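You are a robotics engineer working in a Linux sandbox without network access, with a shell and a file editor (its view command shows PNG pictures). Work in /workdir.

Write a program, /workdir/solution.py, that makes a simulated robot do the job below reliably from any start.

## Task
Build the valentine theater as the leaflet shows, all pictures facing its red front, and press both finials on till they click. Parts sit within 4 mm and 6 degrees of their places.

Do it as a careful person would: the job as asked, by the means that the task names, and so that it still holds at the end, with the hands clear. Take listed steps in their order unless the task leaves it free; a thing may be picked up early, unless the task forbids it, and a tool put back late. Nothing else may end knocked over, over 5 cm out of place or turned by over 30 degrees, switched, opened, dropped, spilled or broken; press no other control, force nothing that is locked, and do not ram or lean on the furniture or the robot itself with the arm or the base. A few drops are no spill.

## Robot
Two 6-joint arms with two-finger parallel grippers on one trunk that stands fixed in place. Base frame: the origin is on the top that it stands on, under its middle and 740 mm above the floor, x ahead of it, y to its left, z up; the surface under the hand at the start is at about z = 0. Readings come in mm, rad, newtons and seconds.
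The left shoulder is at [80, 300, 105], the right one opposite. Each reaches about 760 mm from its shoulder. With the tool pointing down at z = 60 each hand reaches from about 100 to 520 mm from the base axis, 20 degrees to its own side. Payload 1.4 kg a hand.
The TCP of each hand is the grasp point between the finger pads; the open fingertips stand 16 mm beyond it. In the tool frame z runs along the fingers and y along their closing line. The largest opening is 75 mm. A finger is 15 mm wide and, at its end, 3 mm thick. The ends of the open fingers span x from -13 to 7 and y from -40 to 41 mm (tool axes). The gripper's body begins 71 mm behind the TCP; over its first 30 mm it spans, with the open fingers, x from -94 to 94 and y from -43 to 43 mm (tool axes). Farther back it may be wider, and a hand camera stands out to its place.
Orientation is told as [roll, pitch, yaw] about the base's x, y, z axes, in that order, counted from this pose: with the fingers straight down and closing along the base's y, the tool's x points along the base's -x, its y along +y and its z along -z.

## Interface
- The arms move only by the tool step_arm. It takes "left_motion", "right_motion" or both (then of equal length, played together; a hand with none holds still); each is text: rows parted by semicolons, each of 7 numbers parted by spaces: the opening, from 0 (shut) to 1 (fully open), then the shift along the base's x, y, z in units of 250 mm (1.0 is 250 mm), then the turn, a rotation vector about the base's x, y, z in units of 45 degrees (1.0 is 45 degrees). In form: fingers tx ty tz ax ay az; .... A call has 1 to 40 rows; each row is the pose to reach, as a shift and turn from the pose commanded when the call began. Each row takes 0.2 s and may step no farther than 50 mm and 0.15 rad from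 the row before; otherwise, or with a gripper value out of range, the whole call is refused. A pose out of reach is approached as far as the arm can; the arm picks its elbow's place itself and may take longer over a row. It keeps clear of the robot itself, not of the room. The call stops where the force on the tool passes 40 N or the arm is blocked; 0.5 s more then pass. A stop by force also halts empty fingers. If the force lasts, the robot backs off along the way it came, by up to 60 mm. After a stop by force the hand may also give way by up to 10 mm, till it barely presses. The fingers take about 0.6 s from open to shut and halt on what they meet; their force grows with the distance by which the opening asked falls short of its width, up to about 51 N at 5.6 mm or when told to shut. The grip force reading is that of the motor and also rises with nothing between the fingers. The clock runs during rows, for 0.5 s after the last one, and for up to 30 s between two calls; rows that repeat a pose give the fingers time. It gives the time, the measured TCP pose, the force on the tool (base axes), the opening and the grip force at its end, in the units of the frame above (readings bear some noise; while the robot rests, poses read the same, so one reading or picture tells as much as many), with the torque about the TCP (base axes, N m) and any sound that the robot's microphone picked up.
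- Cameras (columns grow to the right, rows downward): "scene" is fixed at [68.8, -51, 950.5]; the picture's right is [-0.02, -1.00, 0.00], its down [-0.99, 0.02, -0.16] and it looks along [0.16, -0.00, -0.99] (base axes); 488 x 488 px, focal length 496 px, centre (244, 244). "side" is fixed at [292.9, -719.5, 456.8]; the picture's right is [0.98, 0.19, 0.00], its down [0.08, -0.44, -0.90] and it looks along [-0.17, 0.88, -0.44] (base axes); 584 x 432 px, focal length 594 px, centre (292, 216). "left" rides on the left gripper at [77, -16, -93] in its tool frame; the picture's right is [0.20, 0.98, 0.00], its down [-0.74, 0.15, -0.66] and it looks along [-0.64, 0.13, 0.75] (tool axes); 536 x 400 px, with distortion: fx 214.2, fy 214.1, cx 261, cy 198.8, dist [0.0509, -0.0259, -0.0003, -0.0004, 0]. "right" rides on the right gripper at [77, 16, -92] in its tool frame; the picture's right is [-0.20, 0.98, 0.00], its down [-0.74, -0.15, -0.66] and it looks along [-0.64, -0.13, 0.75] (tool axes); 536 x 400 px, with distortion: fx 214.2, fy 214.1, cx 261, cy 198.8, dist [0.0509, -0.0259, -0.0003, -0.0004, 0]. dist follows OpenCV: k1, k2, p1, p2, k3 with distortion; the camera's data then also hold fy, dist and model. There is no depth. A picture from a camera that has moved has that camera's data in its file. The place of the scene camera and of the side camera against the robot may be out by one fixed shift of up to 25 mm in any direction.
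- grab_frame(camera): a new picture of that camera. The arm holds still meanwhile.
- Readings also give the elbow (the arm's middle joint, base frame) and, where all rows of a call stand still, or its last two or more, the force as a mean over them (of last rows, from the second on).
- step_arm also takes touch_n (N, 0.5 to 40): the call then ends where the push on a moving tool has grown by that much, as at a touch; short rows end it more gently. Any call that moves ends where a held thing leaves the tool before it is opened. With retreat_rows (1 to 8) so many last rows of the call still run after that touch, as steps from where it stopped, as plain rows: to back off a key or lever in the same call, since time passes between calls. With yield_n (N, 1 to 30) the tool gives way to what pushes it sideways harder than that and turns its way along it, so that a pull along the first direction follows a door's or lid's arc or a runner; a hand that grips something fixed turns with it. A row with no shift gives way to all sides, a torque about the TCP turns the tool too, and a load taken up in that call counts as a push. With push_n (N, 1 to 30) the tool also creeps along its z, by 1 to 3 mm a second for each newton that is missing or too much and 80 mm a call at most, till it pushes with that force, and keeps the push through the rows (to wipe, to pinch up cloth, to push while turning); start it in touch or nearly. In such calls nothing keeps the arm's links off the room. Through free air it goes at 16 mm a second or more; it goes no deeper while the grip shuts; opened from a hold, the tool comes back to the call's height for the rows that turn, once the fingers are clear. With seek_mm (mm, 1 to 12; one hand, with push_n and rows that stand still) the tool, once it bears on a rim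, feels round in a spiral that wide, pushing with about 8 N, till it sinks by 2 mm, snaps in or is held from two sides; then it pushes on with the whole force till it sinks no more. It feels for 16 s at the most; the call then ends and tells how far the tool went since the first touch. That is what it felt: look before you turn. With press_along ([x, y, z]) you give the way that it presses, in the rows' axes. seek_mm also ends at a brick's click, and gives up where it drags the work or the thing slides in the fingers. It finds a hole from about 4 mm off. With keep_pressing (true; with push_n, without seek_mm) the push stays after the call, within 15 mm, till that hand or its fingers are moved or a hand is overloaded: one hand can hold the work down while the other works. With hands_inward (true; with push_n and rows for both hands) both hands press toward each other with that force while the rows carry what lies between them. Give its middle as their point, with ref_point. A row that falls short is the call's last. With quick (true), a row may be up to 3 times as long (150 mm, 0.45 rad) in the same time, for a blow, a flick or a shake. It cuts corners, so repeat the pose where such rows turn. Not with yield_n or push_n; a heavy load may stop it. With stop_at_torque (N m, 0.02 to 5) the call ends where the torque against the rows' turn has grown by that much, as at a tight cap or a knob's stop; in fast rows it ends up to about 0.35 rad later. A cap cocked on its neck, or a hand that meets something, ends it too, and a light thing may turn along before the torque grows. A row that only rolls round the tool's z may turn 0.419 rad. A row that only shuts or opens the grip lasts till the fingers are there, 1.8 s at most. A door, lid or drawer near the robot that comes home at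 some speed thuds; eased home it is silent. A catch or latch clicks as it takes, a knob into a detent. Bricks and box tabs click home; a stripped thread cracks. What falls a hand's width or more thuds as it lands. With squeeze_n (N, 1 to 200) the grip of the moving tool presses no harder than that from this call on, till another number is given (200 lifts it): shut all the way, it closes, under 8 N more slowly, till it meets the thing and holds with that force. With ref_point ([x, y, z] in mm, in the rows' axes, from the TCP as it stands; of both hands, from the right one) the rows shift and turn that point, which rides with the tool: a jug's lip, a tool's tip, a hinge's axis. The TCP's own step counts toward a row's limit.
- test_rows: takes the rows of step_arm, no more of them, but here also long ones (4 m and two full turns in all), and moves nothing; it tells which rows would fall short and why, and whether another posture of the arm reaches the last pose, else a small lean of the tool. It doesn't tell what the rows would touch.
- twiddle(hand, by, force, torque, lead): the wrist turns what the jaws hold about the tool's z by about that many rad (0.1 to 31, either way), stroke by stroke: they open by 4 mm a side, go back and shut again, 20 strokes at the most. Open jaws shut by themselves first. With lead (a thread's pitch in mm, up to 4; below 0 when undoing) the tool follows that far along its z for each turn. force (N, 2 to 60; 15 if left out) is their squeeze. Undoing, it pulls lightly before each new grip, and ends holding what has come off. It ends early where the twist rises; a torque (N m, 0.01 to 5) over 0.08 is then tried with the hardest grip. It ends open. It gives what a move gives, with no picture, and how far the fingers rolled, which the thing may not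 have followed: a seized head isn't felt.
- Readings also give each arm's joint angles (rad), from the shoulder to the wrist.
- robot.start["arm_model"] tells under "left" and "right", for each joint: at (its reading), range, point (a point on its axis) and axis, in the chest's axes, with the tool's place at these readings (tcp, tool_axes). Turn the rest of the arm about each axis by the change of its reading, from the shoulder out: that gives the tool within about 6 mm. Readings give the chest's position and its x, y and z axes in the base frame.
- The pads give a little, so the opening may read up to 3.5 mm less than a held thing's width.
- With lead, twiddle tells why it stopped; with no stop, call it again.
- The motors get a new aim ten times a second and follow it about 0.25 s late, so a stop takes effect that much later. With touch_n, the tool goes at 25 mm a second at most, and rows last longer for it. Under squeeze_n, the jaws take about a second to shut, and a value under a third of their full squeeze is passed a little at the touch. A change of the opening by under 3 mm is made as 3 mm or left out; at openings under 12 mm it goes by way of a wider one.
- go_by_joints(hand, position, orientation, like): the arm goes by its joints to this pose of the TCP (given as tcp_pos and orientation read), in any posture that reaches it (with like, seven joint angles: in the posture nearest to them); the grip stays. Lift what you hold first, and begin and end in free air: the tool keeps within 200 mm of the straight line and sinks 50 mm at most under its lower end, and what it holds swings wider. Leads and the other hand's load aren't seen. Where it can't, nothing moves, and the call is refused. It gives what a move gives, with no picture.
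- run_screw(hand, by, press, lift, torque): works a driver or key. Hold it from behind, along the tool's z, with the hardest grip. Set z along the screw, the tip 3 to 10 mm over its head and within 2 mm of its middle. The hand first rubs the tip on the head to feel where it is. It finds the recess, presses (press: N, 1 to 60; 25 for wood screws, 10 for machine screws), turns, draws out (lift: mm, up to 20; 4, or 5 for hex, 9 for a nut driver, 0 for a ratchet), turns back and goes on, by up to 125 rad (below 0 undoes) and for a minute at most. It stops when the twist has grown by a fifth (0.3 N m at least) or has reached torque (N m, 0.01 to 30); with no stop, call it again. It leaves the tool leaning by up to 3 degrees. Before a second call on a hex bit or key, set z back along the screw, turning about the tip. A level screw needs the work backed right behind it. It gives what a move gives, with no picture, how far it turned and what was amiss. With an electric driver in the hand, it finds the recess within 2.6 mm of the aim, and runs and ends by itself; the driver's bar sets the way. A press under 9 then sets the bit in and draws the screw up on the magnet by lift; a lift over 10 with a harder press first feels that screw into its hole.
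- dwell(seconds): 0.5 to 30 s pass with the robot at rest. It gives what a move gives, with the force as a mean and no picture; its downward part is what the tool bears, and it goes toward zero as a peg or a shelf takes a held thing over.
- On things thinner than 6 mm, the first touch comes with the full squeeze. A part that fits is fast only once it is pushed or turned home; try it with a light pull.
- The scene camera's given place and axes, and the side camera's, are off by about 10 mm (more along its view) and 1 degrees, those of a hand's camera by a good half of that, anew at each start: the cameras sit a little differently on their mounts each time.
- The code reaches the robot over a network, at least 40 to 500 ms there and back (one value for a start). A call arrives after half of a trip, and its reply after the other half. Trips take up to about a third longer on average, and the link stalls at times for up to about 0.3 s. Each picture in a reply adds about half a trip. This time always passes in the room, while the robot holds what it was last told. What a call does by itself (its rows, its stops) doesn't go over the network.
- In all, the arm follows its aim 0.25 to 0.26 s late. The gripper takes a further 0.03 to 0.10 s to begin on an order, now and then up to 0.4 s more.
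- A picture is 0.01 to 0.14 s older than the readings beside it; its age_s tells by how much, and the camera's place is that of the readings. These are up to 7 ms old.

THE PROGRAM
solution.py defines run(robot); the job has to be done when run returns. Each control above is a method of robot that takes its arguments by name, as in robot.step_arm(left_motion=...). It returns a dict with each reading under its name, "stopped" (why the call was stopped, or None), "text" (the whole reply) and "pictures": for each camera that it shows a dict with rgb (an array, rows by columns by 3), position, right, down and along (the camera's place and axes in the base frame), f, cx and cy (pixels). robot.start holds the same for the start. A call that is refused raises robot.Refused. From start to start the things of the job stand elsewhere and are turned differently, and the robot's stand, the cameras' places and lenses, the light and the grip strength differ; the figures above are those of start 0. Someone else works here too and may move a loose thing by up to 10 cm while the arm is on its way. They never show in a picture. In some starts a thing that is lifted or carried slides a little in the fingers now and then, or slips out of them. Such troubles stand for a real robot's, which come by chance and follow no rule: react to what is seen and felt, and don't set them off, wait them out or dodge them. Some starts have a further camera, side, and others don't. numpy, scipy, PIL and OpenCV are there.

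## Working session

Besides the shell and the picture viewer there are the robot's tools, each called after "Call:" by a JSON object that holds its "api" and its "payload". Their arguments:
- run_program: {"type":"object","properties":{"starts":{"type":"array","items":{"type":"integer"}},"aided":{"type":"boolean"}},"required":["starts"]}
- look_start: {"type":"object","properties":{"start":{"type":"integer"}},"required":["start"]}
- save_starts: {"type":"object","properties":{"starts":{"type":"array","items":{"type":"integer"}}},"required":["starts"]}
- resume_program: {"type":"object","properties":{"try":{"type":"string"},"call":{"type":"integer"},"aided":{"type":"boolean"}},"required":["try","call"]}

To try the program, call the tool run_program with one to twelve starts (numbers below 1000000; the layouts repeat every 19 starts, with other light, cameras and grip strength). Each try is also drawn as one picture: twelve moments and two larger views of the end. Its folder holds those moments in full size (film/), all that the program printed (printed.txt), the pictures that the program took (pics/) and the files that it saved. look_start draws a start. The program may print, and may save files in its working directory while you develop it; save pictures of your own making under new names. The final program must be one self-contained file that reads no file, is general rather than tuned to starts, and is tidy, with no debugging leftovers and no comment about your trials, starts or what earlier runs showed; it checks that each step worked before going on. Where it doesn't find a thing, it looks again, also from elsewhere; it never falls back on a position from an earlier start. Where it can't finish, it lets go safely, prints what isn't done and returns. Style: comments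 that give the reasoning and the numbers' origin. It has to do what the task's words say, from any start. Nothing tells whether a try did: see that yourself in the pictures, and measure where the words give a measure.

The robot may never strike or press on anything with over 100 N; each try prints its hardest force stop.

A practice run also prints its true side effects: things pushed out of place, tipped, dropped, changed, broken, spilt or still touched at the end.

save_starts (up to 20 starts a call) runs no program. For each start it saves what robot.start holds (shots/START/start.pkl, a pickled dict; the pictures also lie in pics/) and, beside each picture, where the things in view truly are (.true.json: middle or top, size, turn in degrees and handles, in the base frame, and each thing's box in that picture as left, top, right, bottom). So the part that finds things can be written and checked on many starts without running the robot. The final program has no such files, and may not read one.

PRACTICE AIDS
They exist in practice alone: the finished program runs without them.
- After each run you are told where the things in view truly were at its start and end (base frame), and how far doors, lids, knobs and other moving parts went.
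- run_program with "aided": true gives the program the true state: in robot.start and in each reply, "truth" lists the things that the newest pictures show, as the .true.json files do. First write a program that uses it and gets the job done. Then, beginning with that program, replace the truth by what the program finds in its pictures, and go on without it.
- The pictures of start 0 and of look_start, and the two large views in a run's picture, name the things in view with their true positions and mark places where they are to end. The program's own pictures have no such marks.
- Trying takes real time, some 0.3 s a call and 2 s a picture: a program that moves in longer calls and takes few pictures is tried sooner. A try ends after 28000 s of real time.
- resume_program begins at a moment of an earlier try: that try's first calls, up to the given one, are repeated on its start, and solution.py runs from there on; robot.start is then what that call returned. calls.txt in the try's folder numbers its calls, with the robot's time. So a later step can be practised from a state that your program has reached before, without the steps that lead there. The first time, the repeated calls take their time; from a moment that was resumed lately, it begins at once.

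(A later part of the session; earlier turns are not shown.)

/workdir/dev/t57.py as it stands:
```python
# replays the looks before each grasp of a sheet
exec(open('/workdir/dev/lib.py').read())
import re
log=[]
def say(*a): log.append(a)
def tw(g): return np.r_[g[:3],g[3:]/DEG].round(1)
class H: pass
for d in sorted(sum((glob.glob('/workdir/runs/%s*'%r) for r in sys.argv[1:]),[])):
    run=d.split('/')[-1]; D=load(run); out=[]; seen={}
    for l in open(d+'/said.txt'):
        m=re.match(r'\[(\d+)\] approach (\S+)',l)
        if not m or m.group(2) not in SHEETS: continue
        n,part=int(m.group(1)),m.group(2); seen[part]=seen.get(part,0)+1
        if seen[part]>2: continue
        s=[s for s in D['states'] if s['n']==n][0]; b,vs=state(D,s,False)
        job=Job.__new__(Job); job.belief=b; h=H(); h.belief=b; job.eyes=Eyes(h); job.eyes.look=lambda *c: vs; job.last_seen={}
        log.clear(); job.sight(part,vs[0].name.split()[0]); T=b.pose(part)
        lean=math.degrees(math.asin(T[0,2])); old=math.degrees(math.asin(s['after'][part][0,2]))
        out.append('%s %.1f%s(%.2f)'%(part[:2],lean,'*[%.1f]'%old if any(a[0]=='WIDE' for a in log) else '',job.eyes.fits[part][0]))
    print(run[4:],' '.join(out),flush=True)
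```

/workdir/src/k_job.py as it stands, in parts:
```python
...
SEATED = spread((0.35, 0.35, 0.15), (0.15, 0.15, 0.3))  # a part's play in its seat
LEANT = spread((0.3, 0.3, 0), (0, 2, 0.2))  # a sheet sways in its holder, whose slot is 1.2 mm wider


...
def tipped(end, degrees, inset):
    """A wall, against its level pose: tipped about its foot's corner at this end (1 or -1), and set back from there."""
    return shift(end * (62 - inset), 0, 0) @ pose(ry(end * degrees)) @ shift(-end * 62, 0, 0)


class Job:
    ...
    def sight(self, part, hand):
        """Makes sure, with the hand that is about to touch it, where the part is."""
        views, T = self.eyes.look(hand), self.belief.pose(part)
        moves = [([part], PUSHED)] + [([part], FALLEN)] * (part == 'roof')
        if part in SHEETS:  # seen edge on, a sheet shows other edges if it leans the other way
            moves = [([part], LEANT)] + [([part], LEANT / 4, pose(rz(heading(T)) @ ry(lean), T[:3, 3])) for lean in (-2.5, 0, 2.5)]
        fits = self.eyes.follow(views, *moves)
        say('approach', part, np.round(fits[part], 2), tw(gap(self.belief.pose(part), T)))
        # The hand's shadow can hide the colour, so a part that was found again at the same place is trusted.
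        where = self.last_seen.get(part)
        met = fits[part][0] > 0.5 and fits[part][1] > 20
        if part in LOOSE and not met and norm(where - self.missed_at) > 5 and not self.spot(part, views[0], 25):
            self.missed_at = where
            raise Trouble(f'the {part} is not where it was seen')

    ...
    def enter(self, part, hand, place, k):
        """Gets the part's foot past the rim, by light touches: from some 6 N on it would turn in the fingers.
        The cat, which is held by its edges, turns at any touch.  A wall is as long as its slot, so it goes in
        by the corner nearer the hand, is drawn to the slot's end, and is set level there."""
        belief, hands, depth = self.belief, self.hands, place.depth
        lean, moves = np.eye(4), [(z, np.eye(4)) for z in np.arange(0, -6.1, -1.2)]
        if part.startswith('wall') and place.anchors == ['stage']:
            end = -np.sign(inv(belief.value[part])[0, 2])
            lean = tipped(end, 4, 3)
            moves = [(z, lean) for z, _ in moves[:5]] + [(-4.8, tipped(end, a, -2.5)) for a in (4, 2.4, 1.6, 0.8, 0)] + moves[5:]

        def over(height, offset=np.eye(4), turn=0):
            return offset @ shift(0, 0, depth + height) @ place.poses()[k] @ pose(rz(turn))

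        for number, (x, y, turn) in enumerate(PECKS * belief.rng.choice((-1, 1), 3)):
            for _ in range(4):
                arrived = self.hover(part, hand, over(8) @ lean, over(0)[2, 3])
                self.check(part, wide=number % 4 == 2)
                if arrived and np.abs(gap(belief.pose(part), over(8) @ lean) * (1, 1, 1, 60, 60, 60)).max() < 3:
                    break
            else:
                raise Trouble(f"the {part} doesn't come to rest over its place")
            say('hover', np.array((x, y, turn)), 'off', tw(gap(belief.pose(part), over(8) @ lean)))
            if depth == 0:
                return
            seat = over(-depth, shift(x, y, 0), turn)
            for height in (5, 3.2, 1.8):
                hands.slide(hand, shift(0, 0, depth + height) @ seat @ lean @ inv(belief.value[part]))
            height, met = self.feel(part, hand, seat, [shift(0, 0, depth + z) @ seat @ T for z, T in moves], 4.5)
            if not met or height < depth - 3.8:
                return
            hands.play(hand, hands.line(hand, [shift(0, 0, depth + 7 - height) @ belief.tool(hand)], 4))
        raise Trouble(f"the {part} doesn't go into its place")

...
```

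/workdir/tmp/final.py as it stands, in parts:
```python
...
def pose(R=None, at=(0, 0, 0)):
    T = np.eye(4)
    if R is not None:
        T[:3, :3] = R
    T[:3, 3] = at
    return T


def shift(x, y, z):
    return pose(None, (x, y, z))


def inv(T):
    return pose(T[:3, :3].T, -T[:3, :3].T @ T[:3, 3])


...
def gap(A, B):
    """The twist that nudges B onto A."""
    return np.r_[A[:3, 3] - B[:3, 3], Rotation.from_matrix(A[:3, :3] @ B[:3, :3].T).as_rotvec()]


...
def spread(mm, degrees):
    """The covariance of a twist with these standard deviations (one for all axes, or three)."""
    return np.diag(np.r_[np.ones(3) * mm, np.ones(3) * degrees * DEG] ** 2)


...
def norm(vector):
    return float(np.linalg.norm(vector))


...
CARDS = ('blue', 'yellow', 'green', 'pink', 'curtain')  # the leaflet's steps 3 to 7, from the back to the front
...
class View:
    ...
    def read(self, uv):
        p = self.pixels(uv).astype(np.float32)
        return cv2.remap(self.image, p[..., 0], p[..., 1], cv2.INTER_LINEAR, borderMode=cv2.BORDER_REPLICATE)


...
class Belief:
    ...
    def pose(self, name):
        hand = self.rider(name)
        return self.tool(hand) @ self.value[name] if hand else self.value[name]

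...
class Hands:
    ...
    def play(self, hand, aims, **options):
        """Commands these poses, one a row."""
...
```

```bash
cd /workdir && cat tmp/p1.txt tmp/p2.txt; ps aux | grep t57 | head; uptime
```

```text
start39 bl 0.3(0.45) bl 0.3(0.45) ye -4.3(0.34) ye -4.3(0.30) gr -4.8(0.43) gr -4.7(0.42) pi -4.5(0.35) pi -4.5(0.34) cu -4.8(0.51) cu -4.7(0.55) ca -0.3(0.65) ca -0.3(0.62) he 0.3(0.27) he 0.4(0.32)
start48 bl -0.0(0.43) bl -0.0(0.47) ye -4.5(0.36) ye -4.5(0.39) gr -4.7(0.45) gr -4.7(0.43) pi -4.6(0.36) pi -4.7(0.38) cu -4.8(0.45) cu -4.8(0.53) ca -0.3(0.63) ca -0.3(0.63) he 0.2(0.45) he 0.2(0.38)
start55 bl 0.2(0.45) bl 0.2(0.45) ye -4.6(0.31) ye -4.6(0.31) gr -4.7(0.41) gr -4.7(0.38) pi -4.6(0.35) pi -4.7(0.33) cu -4.8(0.50) cu -4.8(0.53) ca -0.1(0.62) ca -0.1(0.66) he 0.4(0.43) he 0.3(0.40)
start56 bl 0.1(0.32) bl 0.1(0.32) ye -4.6(0.38) ye -4.7(0.33) gr -4.6(0.47) gr -4.7(0.40) pi -4.6(0.37) pi -4.6(0.37) cu -4.7(0.51) cu -4.7(0.48) ca -0.5(0.65) ca -0.5(0.64) he 0.0(0.25) he 0.1(0.29)
start57 bl 0.1(0.37) bl 0.0(0.39) ye -4.5(0.31) ye -4.5(0.33) gr -4.7(0.43) gr -4.6(0.41) pi -4.6(0.36) pi -4.6(0.33) cu -4.8(0.48) cu -4.8(0.54) ca 0.1(0.60) ca 0.1(0.62) he -0.1(0.26) he 0.0(0.31)
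start58 bl 0.0(0.49) bl 0.0(0.49) ye -4.0(0.33) ye -4.0(0.39) gr -4.5(0.39) gr -4.5(0.41) pi -4.5(0.37) pi -4.6(0.40) cu -4.8(0.52) cu -4.8(0.56) ca -0.6(0.67) ca -0.5(0.66) he -0.1(0.29) he -0.0(0.29)
start59 bl -0.2(0.41) bl -0.1(0.46) ye -4.7(0.33) ye -4.7(0.28) gr -4.8(0.40) gr -4.8(0.42) pi -4.7(0.67) pi -4.8(0.70) cu -4.8(0.69) cu -4.8(0.72) ca 0.2(0.62) ca 0.1(0.61) he 0.6(0.34) he 0.5(0.39)
start60 bl 0.0(0.34) bl 0.0(0.34) ye -4.8(0.34) ye -4.8(0.28) gr -4.8(0.37) gr -4.8(0.39) pi -4.7(0.31) pi -4.8(0.34) cu -4.9(0.49) cu -4.9(0.51) ca -0.6(0.66) ca -0.6(0.68) he 0.5(0.26) he 0.4(0.30)
start61 bl 0.2(0.58) bl 0.0(0.61) ye -4.1(0.36) ye -4.2(0.40) gr -4.8(0.43) gr -4.7(0.44) pi -4.6(0.32) pi -4.5(0.32) cu -4.8(0.54) cu -4.8(0.57) ca -0.7(0.61) ca -0.6(0.60) he 0.7(0.37) he 0.5(0.33)
start55 bl 0.2(0.40) bl 0.2(0.39) ye -4.5(0.34) ye -4.6(0.29) gr -4.8(0.42) gr -4.8(0.40) pi -4.6(0.35) pi -4.6(0.29) cu -4.8(0.51) cu -4.8(0.54) ca -0.4(0.62) ca -0.4(0.64) he 0.3(0.42) he 0.1(0.41)
start61 bl 0.3(0.59) bl 0.1(0.64) ye -3.9(0.34) ye -3.9(0.37) gr -4.6(0.41) gr -4.6(0.45) pi -4.5(0.34) pi -4.6(0.42) cu -4.8(0.54) cu -4.7(0.57) ca -0.6(0.64) ca -0.6(0.61) he 0.6(0.41) he 0.4(0.35)
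start65 bl 0.4(0.35) bl 0.3(0.34) ye -4.6(0.32) ye -4.6(0.30) gr -4.7(0.40) gr -4.6(0.42) pi -4.7(0.36) pi -4.6(0.37) cu -4.9(0.56) cu -4.8(0.59) ca -0.3(0.46) ca -0.3(0.48) he 0.5(0.35) he 0.5(0.38)
start66 bl -0.0(0.37) bl -0.0(0.39) ye -4.8(0.32) ye -4.8(0.30) gr -4.9(0.45) gr -4.8(0.38) pi -4.6(0.35) pi -4.6(0.48) cu -4.8(0.50) cu -4.8(0.55) ca -0.3(0.60) ca -0.4(0.58) he 0.4(0.25) he 0.5(0.31)
start67 bl 0.3(0.40) bl 0.2(0.44) ye -4.5(0.38) ye -4.5(0.37) gr -4.7(0.41) gr -4.7(0.42) pi -4.5(0.33) pi -4.5(0.33) cu -4.8(0.52) cu -4.8(0.58) ca -0.1(0.65) ca 0.0(0.67) he 0.4(0.28) he 0.4(0.28)
start68 bl 0.1(0.43) bl 0.1(0.68) ye -4.7(0.34) ye -4.7(0.38) gr -4.6(0.44) gr -4.6(0.41) pi -4.5(0.35) pi -4.6(0.34) cu -4.8(0.48) cu -4.8(0.51) ca -0.5(0.63) ca -0.4(0.63) he 0.5(0.41) he 0.4(0.38)
start69 bl 0.1(0.41) bl 0.1(0.43) ye -4.4(0.33) ye -4.4(0.36) gr -4.8(0.43) gr -4.7(0.39) pi -4.4(0.35) pi -4.5(0.30) cu -4.8(0.54) cu -4.8(0.57) ca -0.2(0.59) ca -0.2(0.58) he 0.6(0.25) he 0.7(0.32)
start70 bl 0.0(0.47) bl 0.1(0.42) ye -4.1(0.24) ye -4.1(0.36) gr -4.7(0.42) gr -4.6(0.35) pi -4.6(0.35) pi -4.6(0.33) cu -4.7(0.51) cu -4.7(0.56) ca -0.2(0.60) ca -0.2(0.63) he 0.1(0.30) he 0.2(0.37)
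start71 bl 0.2(0.40) bl 0.2(0.35) ye -4.0(0.36) ye -4.0(0.39) gr -4.8(0.35) gr -4.7(0.44) pi -4.5(0.36) pi -4.5(0.37) cu -4.8(0.51) cu -4.8(0.56) ca -0.5(0.65) ca -0.4(0.62) he 0.2(0.38) he 0.1(0.30)
agent     8874  0.0  0.0   4320  2644 ?        S    17:24   0:00 grep t57
 17:24:27 up 12:08,  0 users,  load average: 3.87, 3.40, 2.15
```

```bash
cd /workdir && pkill -f t57.py; sed -i 's/for lean in (-2.5, 0, 2.5)\]/for lean in (-LEAN, 0, LEAN)]/' src/k_job.py && python3 - <<'E'
def sub(p,old,new):
    s=open(p).read(); assert s.count(old)==1,(p,old,s.count(old)); open(p,'w').write(s.replace(old,new))
sub('src/k_job.py','''LEANT = spread((0.3, 0.3, 0), (0, 2, 0.2))  # a sheet sways in its holder, whose slot is 1.2 mm wider
''','''# A sheet sways by up to LEAN degrees in its holder, whose slot is 12 mm deep and 1 mm wider than it.
LEAN, LEANT = 4.7, spread((0.3, 0.3, 0), (0, 2, 0.2))
''')
E
export OMP_NUM_THREADS=1 OPENBLAS_NUM_THREADS=1; (timeout 500 python3 dev/t57.py 017_start63 019_start74 > tmp/p1.txt 2>&1 &); timeout 500 python3 dev/t57.py 019_start72 019_start73 > tmp/p2.txt 2>&1; sleep 10; cat tmp/p1.txt tmp/p2.txt
```

```text
start63 bl 0.2(0.34) bl 0.1(0.32) ye -4.7(0.30) ye -4.7(0.23) gr -4.8(0.35) gr -4.8(0.38) pi -4.5(0.13) pi -4.5(0.24) cu -4.7(0.49) cu -4.7(0.56) ca -0.3(0.47) ca -0.3(0.47) he -0.3(0.32) he -0.2(0.41)
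start74 bl 0.2(0.33) bl 0.2(0.34) ye -4.5(0.28) ye -4.5(0.28) gr -4.8(0.39) gr -4.8(0.35) pi -4.6(0.31) pi -4.6(0.35) cu -4.8(0.52) cu -4.8(0.55) ca -0.1(0.59) ca -0.1(0.57) he 0.5(0.39) he 0.4(0.34)
start72 bl 0.2(0.38) bl 0.2(0.38) ye -4.3*[2.3](0.39) ye -4.6*[2.2](0.48) gr -5.7(0.25) gr -5.5(0.21) pi -4.9*[-5.9](0.26) pi -5.0*[-5.9](0.34) cu -4.9(0.44) cu -4.8(0.50) ca -0.9(0.64) ca -0.8(0.65) he -1.1(0.25) he -0.9(0.28)
start73 bl 0.1(0.36) bl 0.1(0.40) ye -4.4(0.29) ye -4.5(0.26) gr -4.6(0.38) gr -4.6(0.40) pi -4.5(0.31) pi -4.5(0.32) cu -4.7(0.46) cu -4.8(0.52) ca -0.1(0.62) ca -0.1(0.61) he 0.2(0.25) he 0.3(0.33)
```

```bash
cd /workdir && python3 - <<'E'
def sub(p,old,new):
    s=open(p).read(); assert s.count(old)==1,(p,old,s.count(old)); open(p,'w').write(s.replace(old,new))
sub('src/k_job.py','''        by the corner nearer the hand, is drawn to the slot's end, and is set level there."""
        belief, hands, depth = self.belief, self.hands, place.depth
        lean, moves = np.eye(4), [(z, np.eye(4)) for z in np.arange(0, -6.1, -1.2)]
        if part.startswith('wall') and place.anchors == ['stage']:
            end = -np.sign(inv(belief.value[part])[0, 2])
            lean = tipped(end, 4, 3)
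            moves = [(z, lean) for z, _ in moves[:5]] + [(-4.8, tipped(end, a, -2.5)) for a in (4, 2.4, 1.6, 0.8, 0)] + moves[5:]
''','''        by the corner nearer the hand, is drawn to the slot's end, and is set level there.
        At a touch the wrist gives away from the arm: a card then slides off the near wall's rim, but drags the
        far wall along, with hardly any force.  So it keeps to the near side of its 0.7 mm of play."""
        belief, hands, depth = self.belief, self.hands, place.depth
        near = -np.sign(inv(belief.value[part])[:2, 2])  # the part's ends toward the hand
        grooved = part in CARDS and not place.resting
        lean = shift(0, 0.35 * near[1] * grooved, 0)
        moves = [(z, lean) for z in np.arange(0, -6.1, -1.2)]
        if part.startswith('wall') and not place.resting:
            lean = tipped(near[0], 4, 3)
            moves = ([(z, lean) for z, _ in moves[:5]]
                     + [(-4.8, tipped(near[0], a, -2.5)) for a in (4, 2.4, 1.6, 0.8, 0)] + moves[5:])
''')
sub('src/k_job.py','''            if not met or height < depth - 3.8:
                return
''','''            dragged = grooved and norm(gap(belief.pose(part), seat)[:2]) > 2.2
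            if not dragged and (not met or height < depth - 3.8):
                return
''')
E
grep -n "anchors == \|resting" src/k_job.py | cut -c1-140; python3 dev/final.py tmp/final.py; awk 'length>125 {print FILENAME": "FNR": "length}' tmp/final.py | wc -l
```

```text
29:        self.rise, self.resting = depth + 13, anchors == ['board']
33:        return from_above(T)[::-1] if self.resting else withdrawal(T)
343:        grooved = part in CARDS and not place.resting
346:        if part.startswith('wall') and not place.resting:
422:        if part.startswith('finial') and not place.resting:
425:            self.lower(part, hand, place, k, grasp.short * (not place.resting))
435:        belief, resting = self.belief, place.resting
437:            belief.put(part, place.poses()[k], SEATED + resting * PUSHED / 9)
442:            fit = self.eyes.follow(self.eyes.look(*SIDE), ([part], RELEASED), (self.built + [part] * (not resting), PUSHED))[part]
445:            if resting:
undefined set()
never read {'__init__', '_', 'run'}
attributes never read set()
1938 lines, longest 166 over 130: 31
46
```

```bash
cd /workdir && for f in src/*.py; do awk -v f=$f 'length>120 && $0 !~ /#dev$/ && $0 !~ /^ *(say|mark)\(/ {print f":"FNR":"$0}' $f; done | sed 's/^src\///'
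```

```text
b_model.py:40:    return Solid([(x + r * math.cos(a), y + r * math.sin(a), z) for r, z in profile for a in turns], colour, smooth=True)
b_model.py:55:        self.cloud = np.concatenate([np.stack(g, -1).reshape(-1, 3) for g in grids]) if 0 < self.boxes.size < 20 else None
b_model.py:89:    holders = [((37, 107), (y - 16, y + 16), (0, 17)) for y in (150, 230)] + [((-108, -92), (y - 14, y + 14), (0, 16)) for y in (-188, -262)]
b_model.py:107:                  box((-8.9, 8.9), (10.3, 30.1), z, 'red', yn='hole'), box((-8.9, 8.9), (-30.1, -10.3), z, 'red', yp='hole'),
b_model.py:108:                  box((1.9, 8.9), (-10.3, 10.3), z, 'red', xn='hole'), box((-8.9, -1.9), (-10.3, 10.3), z, 'red', xp='hole'),
b_model.py:115:    return Shape([box((-1.5, 1.5), (-62, 62), (0, 108.1), 'rim', xn=colour, xp='back')], ((-1.5, 1.5), (-62, 62), (0, 108)))
b_model.py:130:             [(9.6, 66.5), (9, 71.5), (2, 74.5), (-6, 74), (-11.2, 70), (-9.5, 67)], [(-8, 29), (-12, 30), (-13.3, 36), (-9, 38)])
b_model.py:131:    printed = ((mirrored((6.5, 30.2), (8.9, 33), (8, 45)), 'dress'), (mirrored((8, 45), (10.1, 49.3), (7.3, 56.5), (4.5, 58)), 'dress'),
b_model.py:140:    lobe = [(11.7 + 13.1 * math.cos(a), 45.2 + 13.1 * math.sin(a)) for a in np.radians(np.linspace(-43, 150, 10))] + [(0, 14)]
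b_model.py:154:SHAPES['leaflet'] = Shape([box((0, 325), (-210, 210), (-3, 0), 'paper', edges=False)], ((0, 327), (-220, 220), (-40, 2)))
b_model.py:184:                      + [(-44, 0, -105, 33), (-44, 0, -135, 33), (-80, 0, -103, 19), (10, 0, -123, 13), (40, 0, -118, 16)], float)
c_vision.py:146:        dots = np.einsum('nsck,nkc->nsc', windows(real, len(WINDOW), axis=1), (self.template * WINDOW[:, None]).astype(np.float32))
c_vision.py:150:        likeness = (dots / level).sum(2) / np.sqrt(energy + 0.06 ** 2) * self.view.inside(line[:, HALF:HALF + 2 * k + 1])
c_vision.py:155:        self.offset[:, 1:-1] += np.clip(0.25 * (after - before) / np.maximum(2 * here - before - after, 1e-6), -0.25, 0.25)
c_vision.py:177:            gain = table[np.arange(len(table)), np.clip(column, 0, 2 * self.middle)].mean(1) - 0.003 * (guesses ** 2).sum(1)
c_vision.py:202:        score = cv2.filter2D(red, -1, (plate / plate.sum() - rim / rim.sum()).astype(np.float32), borderType=cv2.BORDER_CONSTANT)
c_vision.py:223:    return np.isin(owner, [k for k, name in enumerate(bodies) if name in ('board', 'room')]) & view.inside(uv) & (depth > 0), colour
c_vision.py:243:    filled = cv2.morphologyEx(evidence, cv2.MORPH_CLOSE, cv2.getStructuringElement(cv2.MORPH_ELLIPSE, (1 + 2 * round(5 / step),) * 2))
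c_vision.py:251:    return np.array([cv2.filter2D(evidence, -1, outline)[rim:-rim, rim:-rim] for outline in outlines]) / max(1, outlines[0].sum())
d_arm.py:51:                            (self.wrist + self.knuckle) / 2, self.knuckle + 15 * self.R[:, 2], self.knuckle + 75 * self.R[:, 2]])
e_belief.py:58:        return self.value[hand + ' joints'] + Links(self.value[hand + ' base'], angles).sag() + np.eye(6)[0] * self.play[hand]
f_space.py:18:    return [((x, 7), (-w - opening / 2, w + opening / 2), (z1, z0)) for x, w, z0, z1 in zip(back, outer, cuts, cuts[1:])] + [
f_space.py:34:        out = np.maximum(np.abs(points.reshape(-1, 3).astype(np.float32) @ self.axes - self.middles) - self.halves, 0) ** 2
f_space.py:108:                toward = solve(self.base, nudge(Links(self.base, near).tool(), np.r_[rng.normal((0, 0, 90), 40), rng.normal(0, 0.15, 3)]))
f_space.py:110:                toward = near + (second[0][0] - near) * rng.uniform(0, 0.6) + rng.normal(size=6) * rng.uniform(0.05, 0.5)
f_space.py:111:            if grow(first, np.clip(toward, LIMITS[:, 0] + 0.04, LIMITS[:, 1] - 0.04)) > 0 and grow(second, first[-1][-1]) == 1:
g_hands.py:44:            if hand in self.belief.holder.values() and (self.belief.opening[hand] < 0.8 or 'left the tool' in str(self.reply['stopped'])):
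g_hands.py:88:        held = [apply(self.belief.value[part], SHAPES[part].cloud) for part, holder in self.belief.holder.items() if holder == hand]
g_hands.py:89:        return Space(self.belief, hand, max(self.belief.opening[hand], self.grip[hand]), held[0] if held else None, **more)
g_hands.py:96:        way = next(filter(None, (self.way(hand, T, least) for least in sorted({margin, 16.0, 8.0}, reverse=True))), None)
g_hands.py:103:            length = max(np.linalg.norm(np.diff(L.tcp, axis=0), axis=1).max() / 42, np.linalg.norm(np.diff(L.R, axis=0), axis=(1, 2)).max() / 0.185)
g_hands.py:105:            aims += [Links(FIRST_JOINT[hand], a + (b - a) * (1 - math.cos(math.pi * (k + 1) / count)) / 2).tool() for k in range(count)]
h_survey.py:50:        belief.set(hand + ' joints', (0, 0.008, -0.004, 0, 0, 0.014), np.diag(np.array([0.001, 0.007, 0.007, 0.033, 0.02, 0.016]) ** 2))
h_survey.py:52:        tool = pose(Rotation.from_euler('xyz', start[hand + '_orientation']).as_matrix() @ DOWN, start[hand + '_tcp_pos'])
i_eyes.py:28:            gain = sum((fits[name][0] - 0.29) * fits[name][1] - (near[name][0] - 0.25) * near[name][1] for name in names)
j_grasps.py:37:        return ([Grasp(slant(c, tilt), (0, y, 20), 18, 42, abs(y) / 100) for c in along_x for tilt in range(10, 60, 6) for y in (-18, 0, 18)]
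j_grasps.py:44:        return ([Grasp(slant(c, tilt), (0, 0, z), 22, 42, squeeze=25) for c in along_y for tilt in range(35, 80, 5) for z in (49.5, 68)]
j_grasps.py:49:    return ([Grasp(slant(c, tilt), ball, 20, 36, abs(abs(tilt) - 35) / 200, deep=9) for c in range(0, 360, 15) for tilt in range(25, 130, 10)]
j_grasps.py:50:            + [Grasp(ry(-LYING) @ slant(c + askew, tilt, roll), ball, 20, 29 + abs(askew) / 5, (abs(askew) + abs(roll)) / 100,
j_grasps.py:52:               for c in along_y for askew in range(-45, 46, 15) for tilt in tilts for roll in ((-12, 0, 12) if abs(tilt) < 13 else (0,))]
j_grasps.py:53:            + [Grasp(ry(-LYING) @ slant(c + askew, tilt), (0, 0, 17), 34, 45, 0.4 + abs(askew) / 50, deep=9 + abs(tilt) / 15, rough=True)
j_grasps.py:90:        key = (hand, opening, len(tools), *np.round(np.ravel([top, tools[0]]), 1))  # a round part's seats and grasps repeat
j_grasps.py:102:        grades = [self.grade(hand, grasp.opening, self.place.way_out(shift(0, 0, grasp.short) @ T), shift(0, 0, self.place.rise) @ T)
j_grasps.py:132:            P = shift(*rng.uniform((-150, -290), (150, 290)), 0) @ (lying(turn) if rolls else pose(rz(turn), (0, 0, BOARD_TOP)))
j_grasps.py:142:        seating = {hand: [0 if grasp.rough else self.best_seat(hand, grasp)[0] for grasp in self.grasps] for hand in SIDE}
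j_grasps.py:154:                best = max(best, (min(first[0], self.best(rest, seating)[0]), *first[1:], rest), key=lambda plan: plan[0])
j_grasps.py:163:        tips, least, best = hand_balls('left', self.FORK)[:2 * len(FINGER_CLOUD), :3], min(9, self.others.distance(middle[None])[0] - 1), (0,)
j_grasps.py:169:            if worth < best[0] or self.others.distance(track).min() < least or off_board(track[-1]) * np.sign(off_board(middle)) < 15:
j_grasps.py:176:            tools = from_above(shift(*(behind - 5) * way) @ T) + [shift(*(behind * way + point - middle)) @ T for point in track[1:]]
k_job.py:57:        return Place(lambda: [at('roof') @ pose(rz(180 * (at('roof')[0, :3] @ at('stage')[0, :3] < 0)), (0, 0, 4.5))], ['roof'], 15.5)
k_job.py:59:    return Place(lambda: [pose(rz(a), apply(at(wall), (0, PEG_Y - WALL_Y, ROOF_TOP - SLOT_FLOOR))) for a in range(0, 360, 15)], [wall], 13.5)
k_job.py:121:            T = Links(belief.value[hand + ' base'], stands[np.minimum(self.hands.space(hand).clearance(stands), 40).argmax()]).tool()
k_job.py:135:            poses = [shift(*-middle, 0) @ T for T in (*[grounded(part, shift(*middle, 0) @ rest) for rest in rests], *more)]
k_job.py:138:            return scores, grounded(part, shift(*middle + step * size * (np.array(cell) - len(scores[0]) // 2), 0) @ poses[k])
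k_job.py:140:        scores, T = scan(apply(scan(self.last_seen[part], radius, np.clip(radius / 70, 1.5, 2.2))[1], marks).mean(0)[:2], 18, 0.8)
k_job.py:197:            moves = [([part], LEANT)] + [([part], LEANT / 4, pose(rz(heading(T)) @ ry(lean), T[:3, 3])) for lean in (-LEAN, 0, LEAN)]
k_job.py:239:        belief.loosen([part], spread((0.9, 0.3, 0.9), (0.6, 0.8, 0.6)) + ball * spread(0, 1) + grasp.rough * spread((2, 0.5, 0.5), (2, 2, 12)))
k_job.py:247:                                   for mm in range(0, 25 if part.startswith('wall') else 9, 8) if not part.startswith('finial')]
k_job.py:273:            return np.concatenate([(own - carry(trial.pose(part)[:3, 3] - trial.pose(anchor)[:3, 3]) @ trial.rows(anchor))
k_job.py:274:                                   * np.c_[[1, 1, 0.5, 25, 25, 50 * (not part.startswith('finial'))]] for anchor in place.anchors])
k_job.py:277:        below = [(T, ranges) for T in (tool, place.way_out(tool)[-1], shift(0, 0, place.rise / 2 - grasp.short) @ tool) for ranges in hand_boxes(hand, grasp.opening)]
k_job.py:293:            met = hands.lift(hand) > (limit if height > 2.2 else 3) or belief.pose(part)[2, 3] - goal[2, 3] > 0.8 * limit
k_job.py:324:            hands.slide(hand, nudge(start, twist * np.r_[[min(1, 3 * k / count)] * 2, k / count, [min(1, 3 * k / count)] * 3]) @ inv(belief.value[part]))
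k_job.py:382:            heights = [*np.arange(now - 4, 25, -9), *np.arange(min(now - 2, 22), 4.5, -3), *np.arange(min(now - 1, 4), -1.5 if short else -7, -1.5)]
k_job.py:383:            height, _ = self.feel(part, hand, seat, [shift(0, 0, z) @ seat for z in heights or [0]], 4.5 + allowed / 1.5, 0.4)
k_job.py:384:            hands.play(hand, hands.line(hand, [shift(0, 0, height) @ seat @ inv(belief.value[part])]))  # takes the push off
k_job.py:409:        hands.play(hand, hands.line(hand, [shift(0, 0, 0.5 - clicked * (tool[2, 3] - (seat @ inv(belief.value[part]))[2, 3])) @ tool], 4))
k_job.py:441:                self.eyes.watch(watcher, top, [([part], RELEASED)], lambda trial: trial.rows(part)[:3], lowest=top[2] + 100)
k_job.py:442:            fit = self.eyes.follow(self.eyes.look(*SIDE), ([part], RELEASED), (self.built + [part] * (not resting), PUSHED))[part]
k_job.py:491:        places = [P for P in (*seat.poses()[:2], *source.poses()) if norm(gap(P, T)[:2]) < 10 and abs(gap(P, T)[5]) < 0.2]
k_job.py:496:        fit = self.eyes.follow(views, ([part], FALLEN), *[([part], RELEASED, P) for P in places], (self.built, PUSHED))[part]
k_job.py:501:        elif not part.startswith('finial') and min(norm(gap(belief.pose(part), P) * (1, 1, 1, 40, 40, 40)) for P in seat.poses()) < 2.5:
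```

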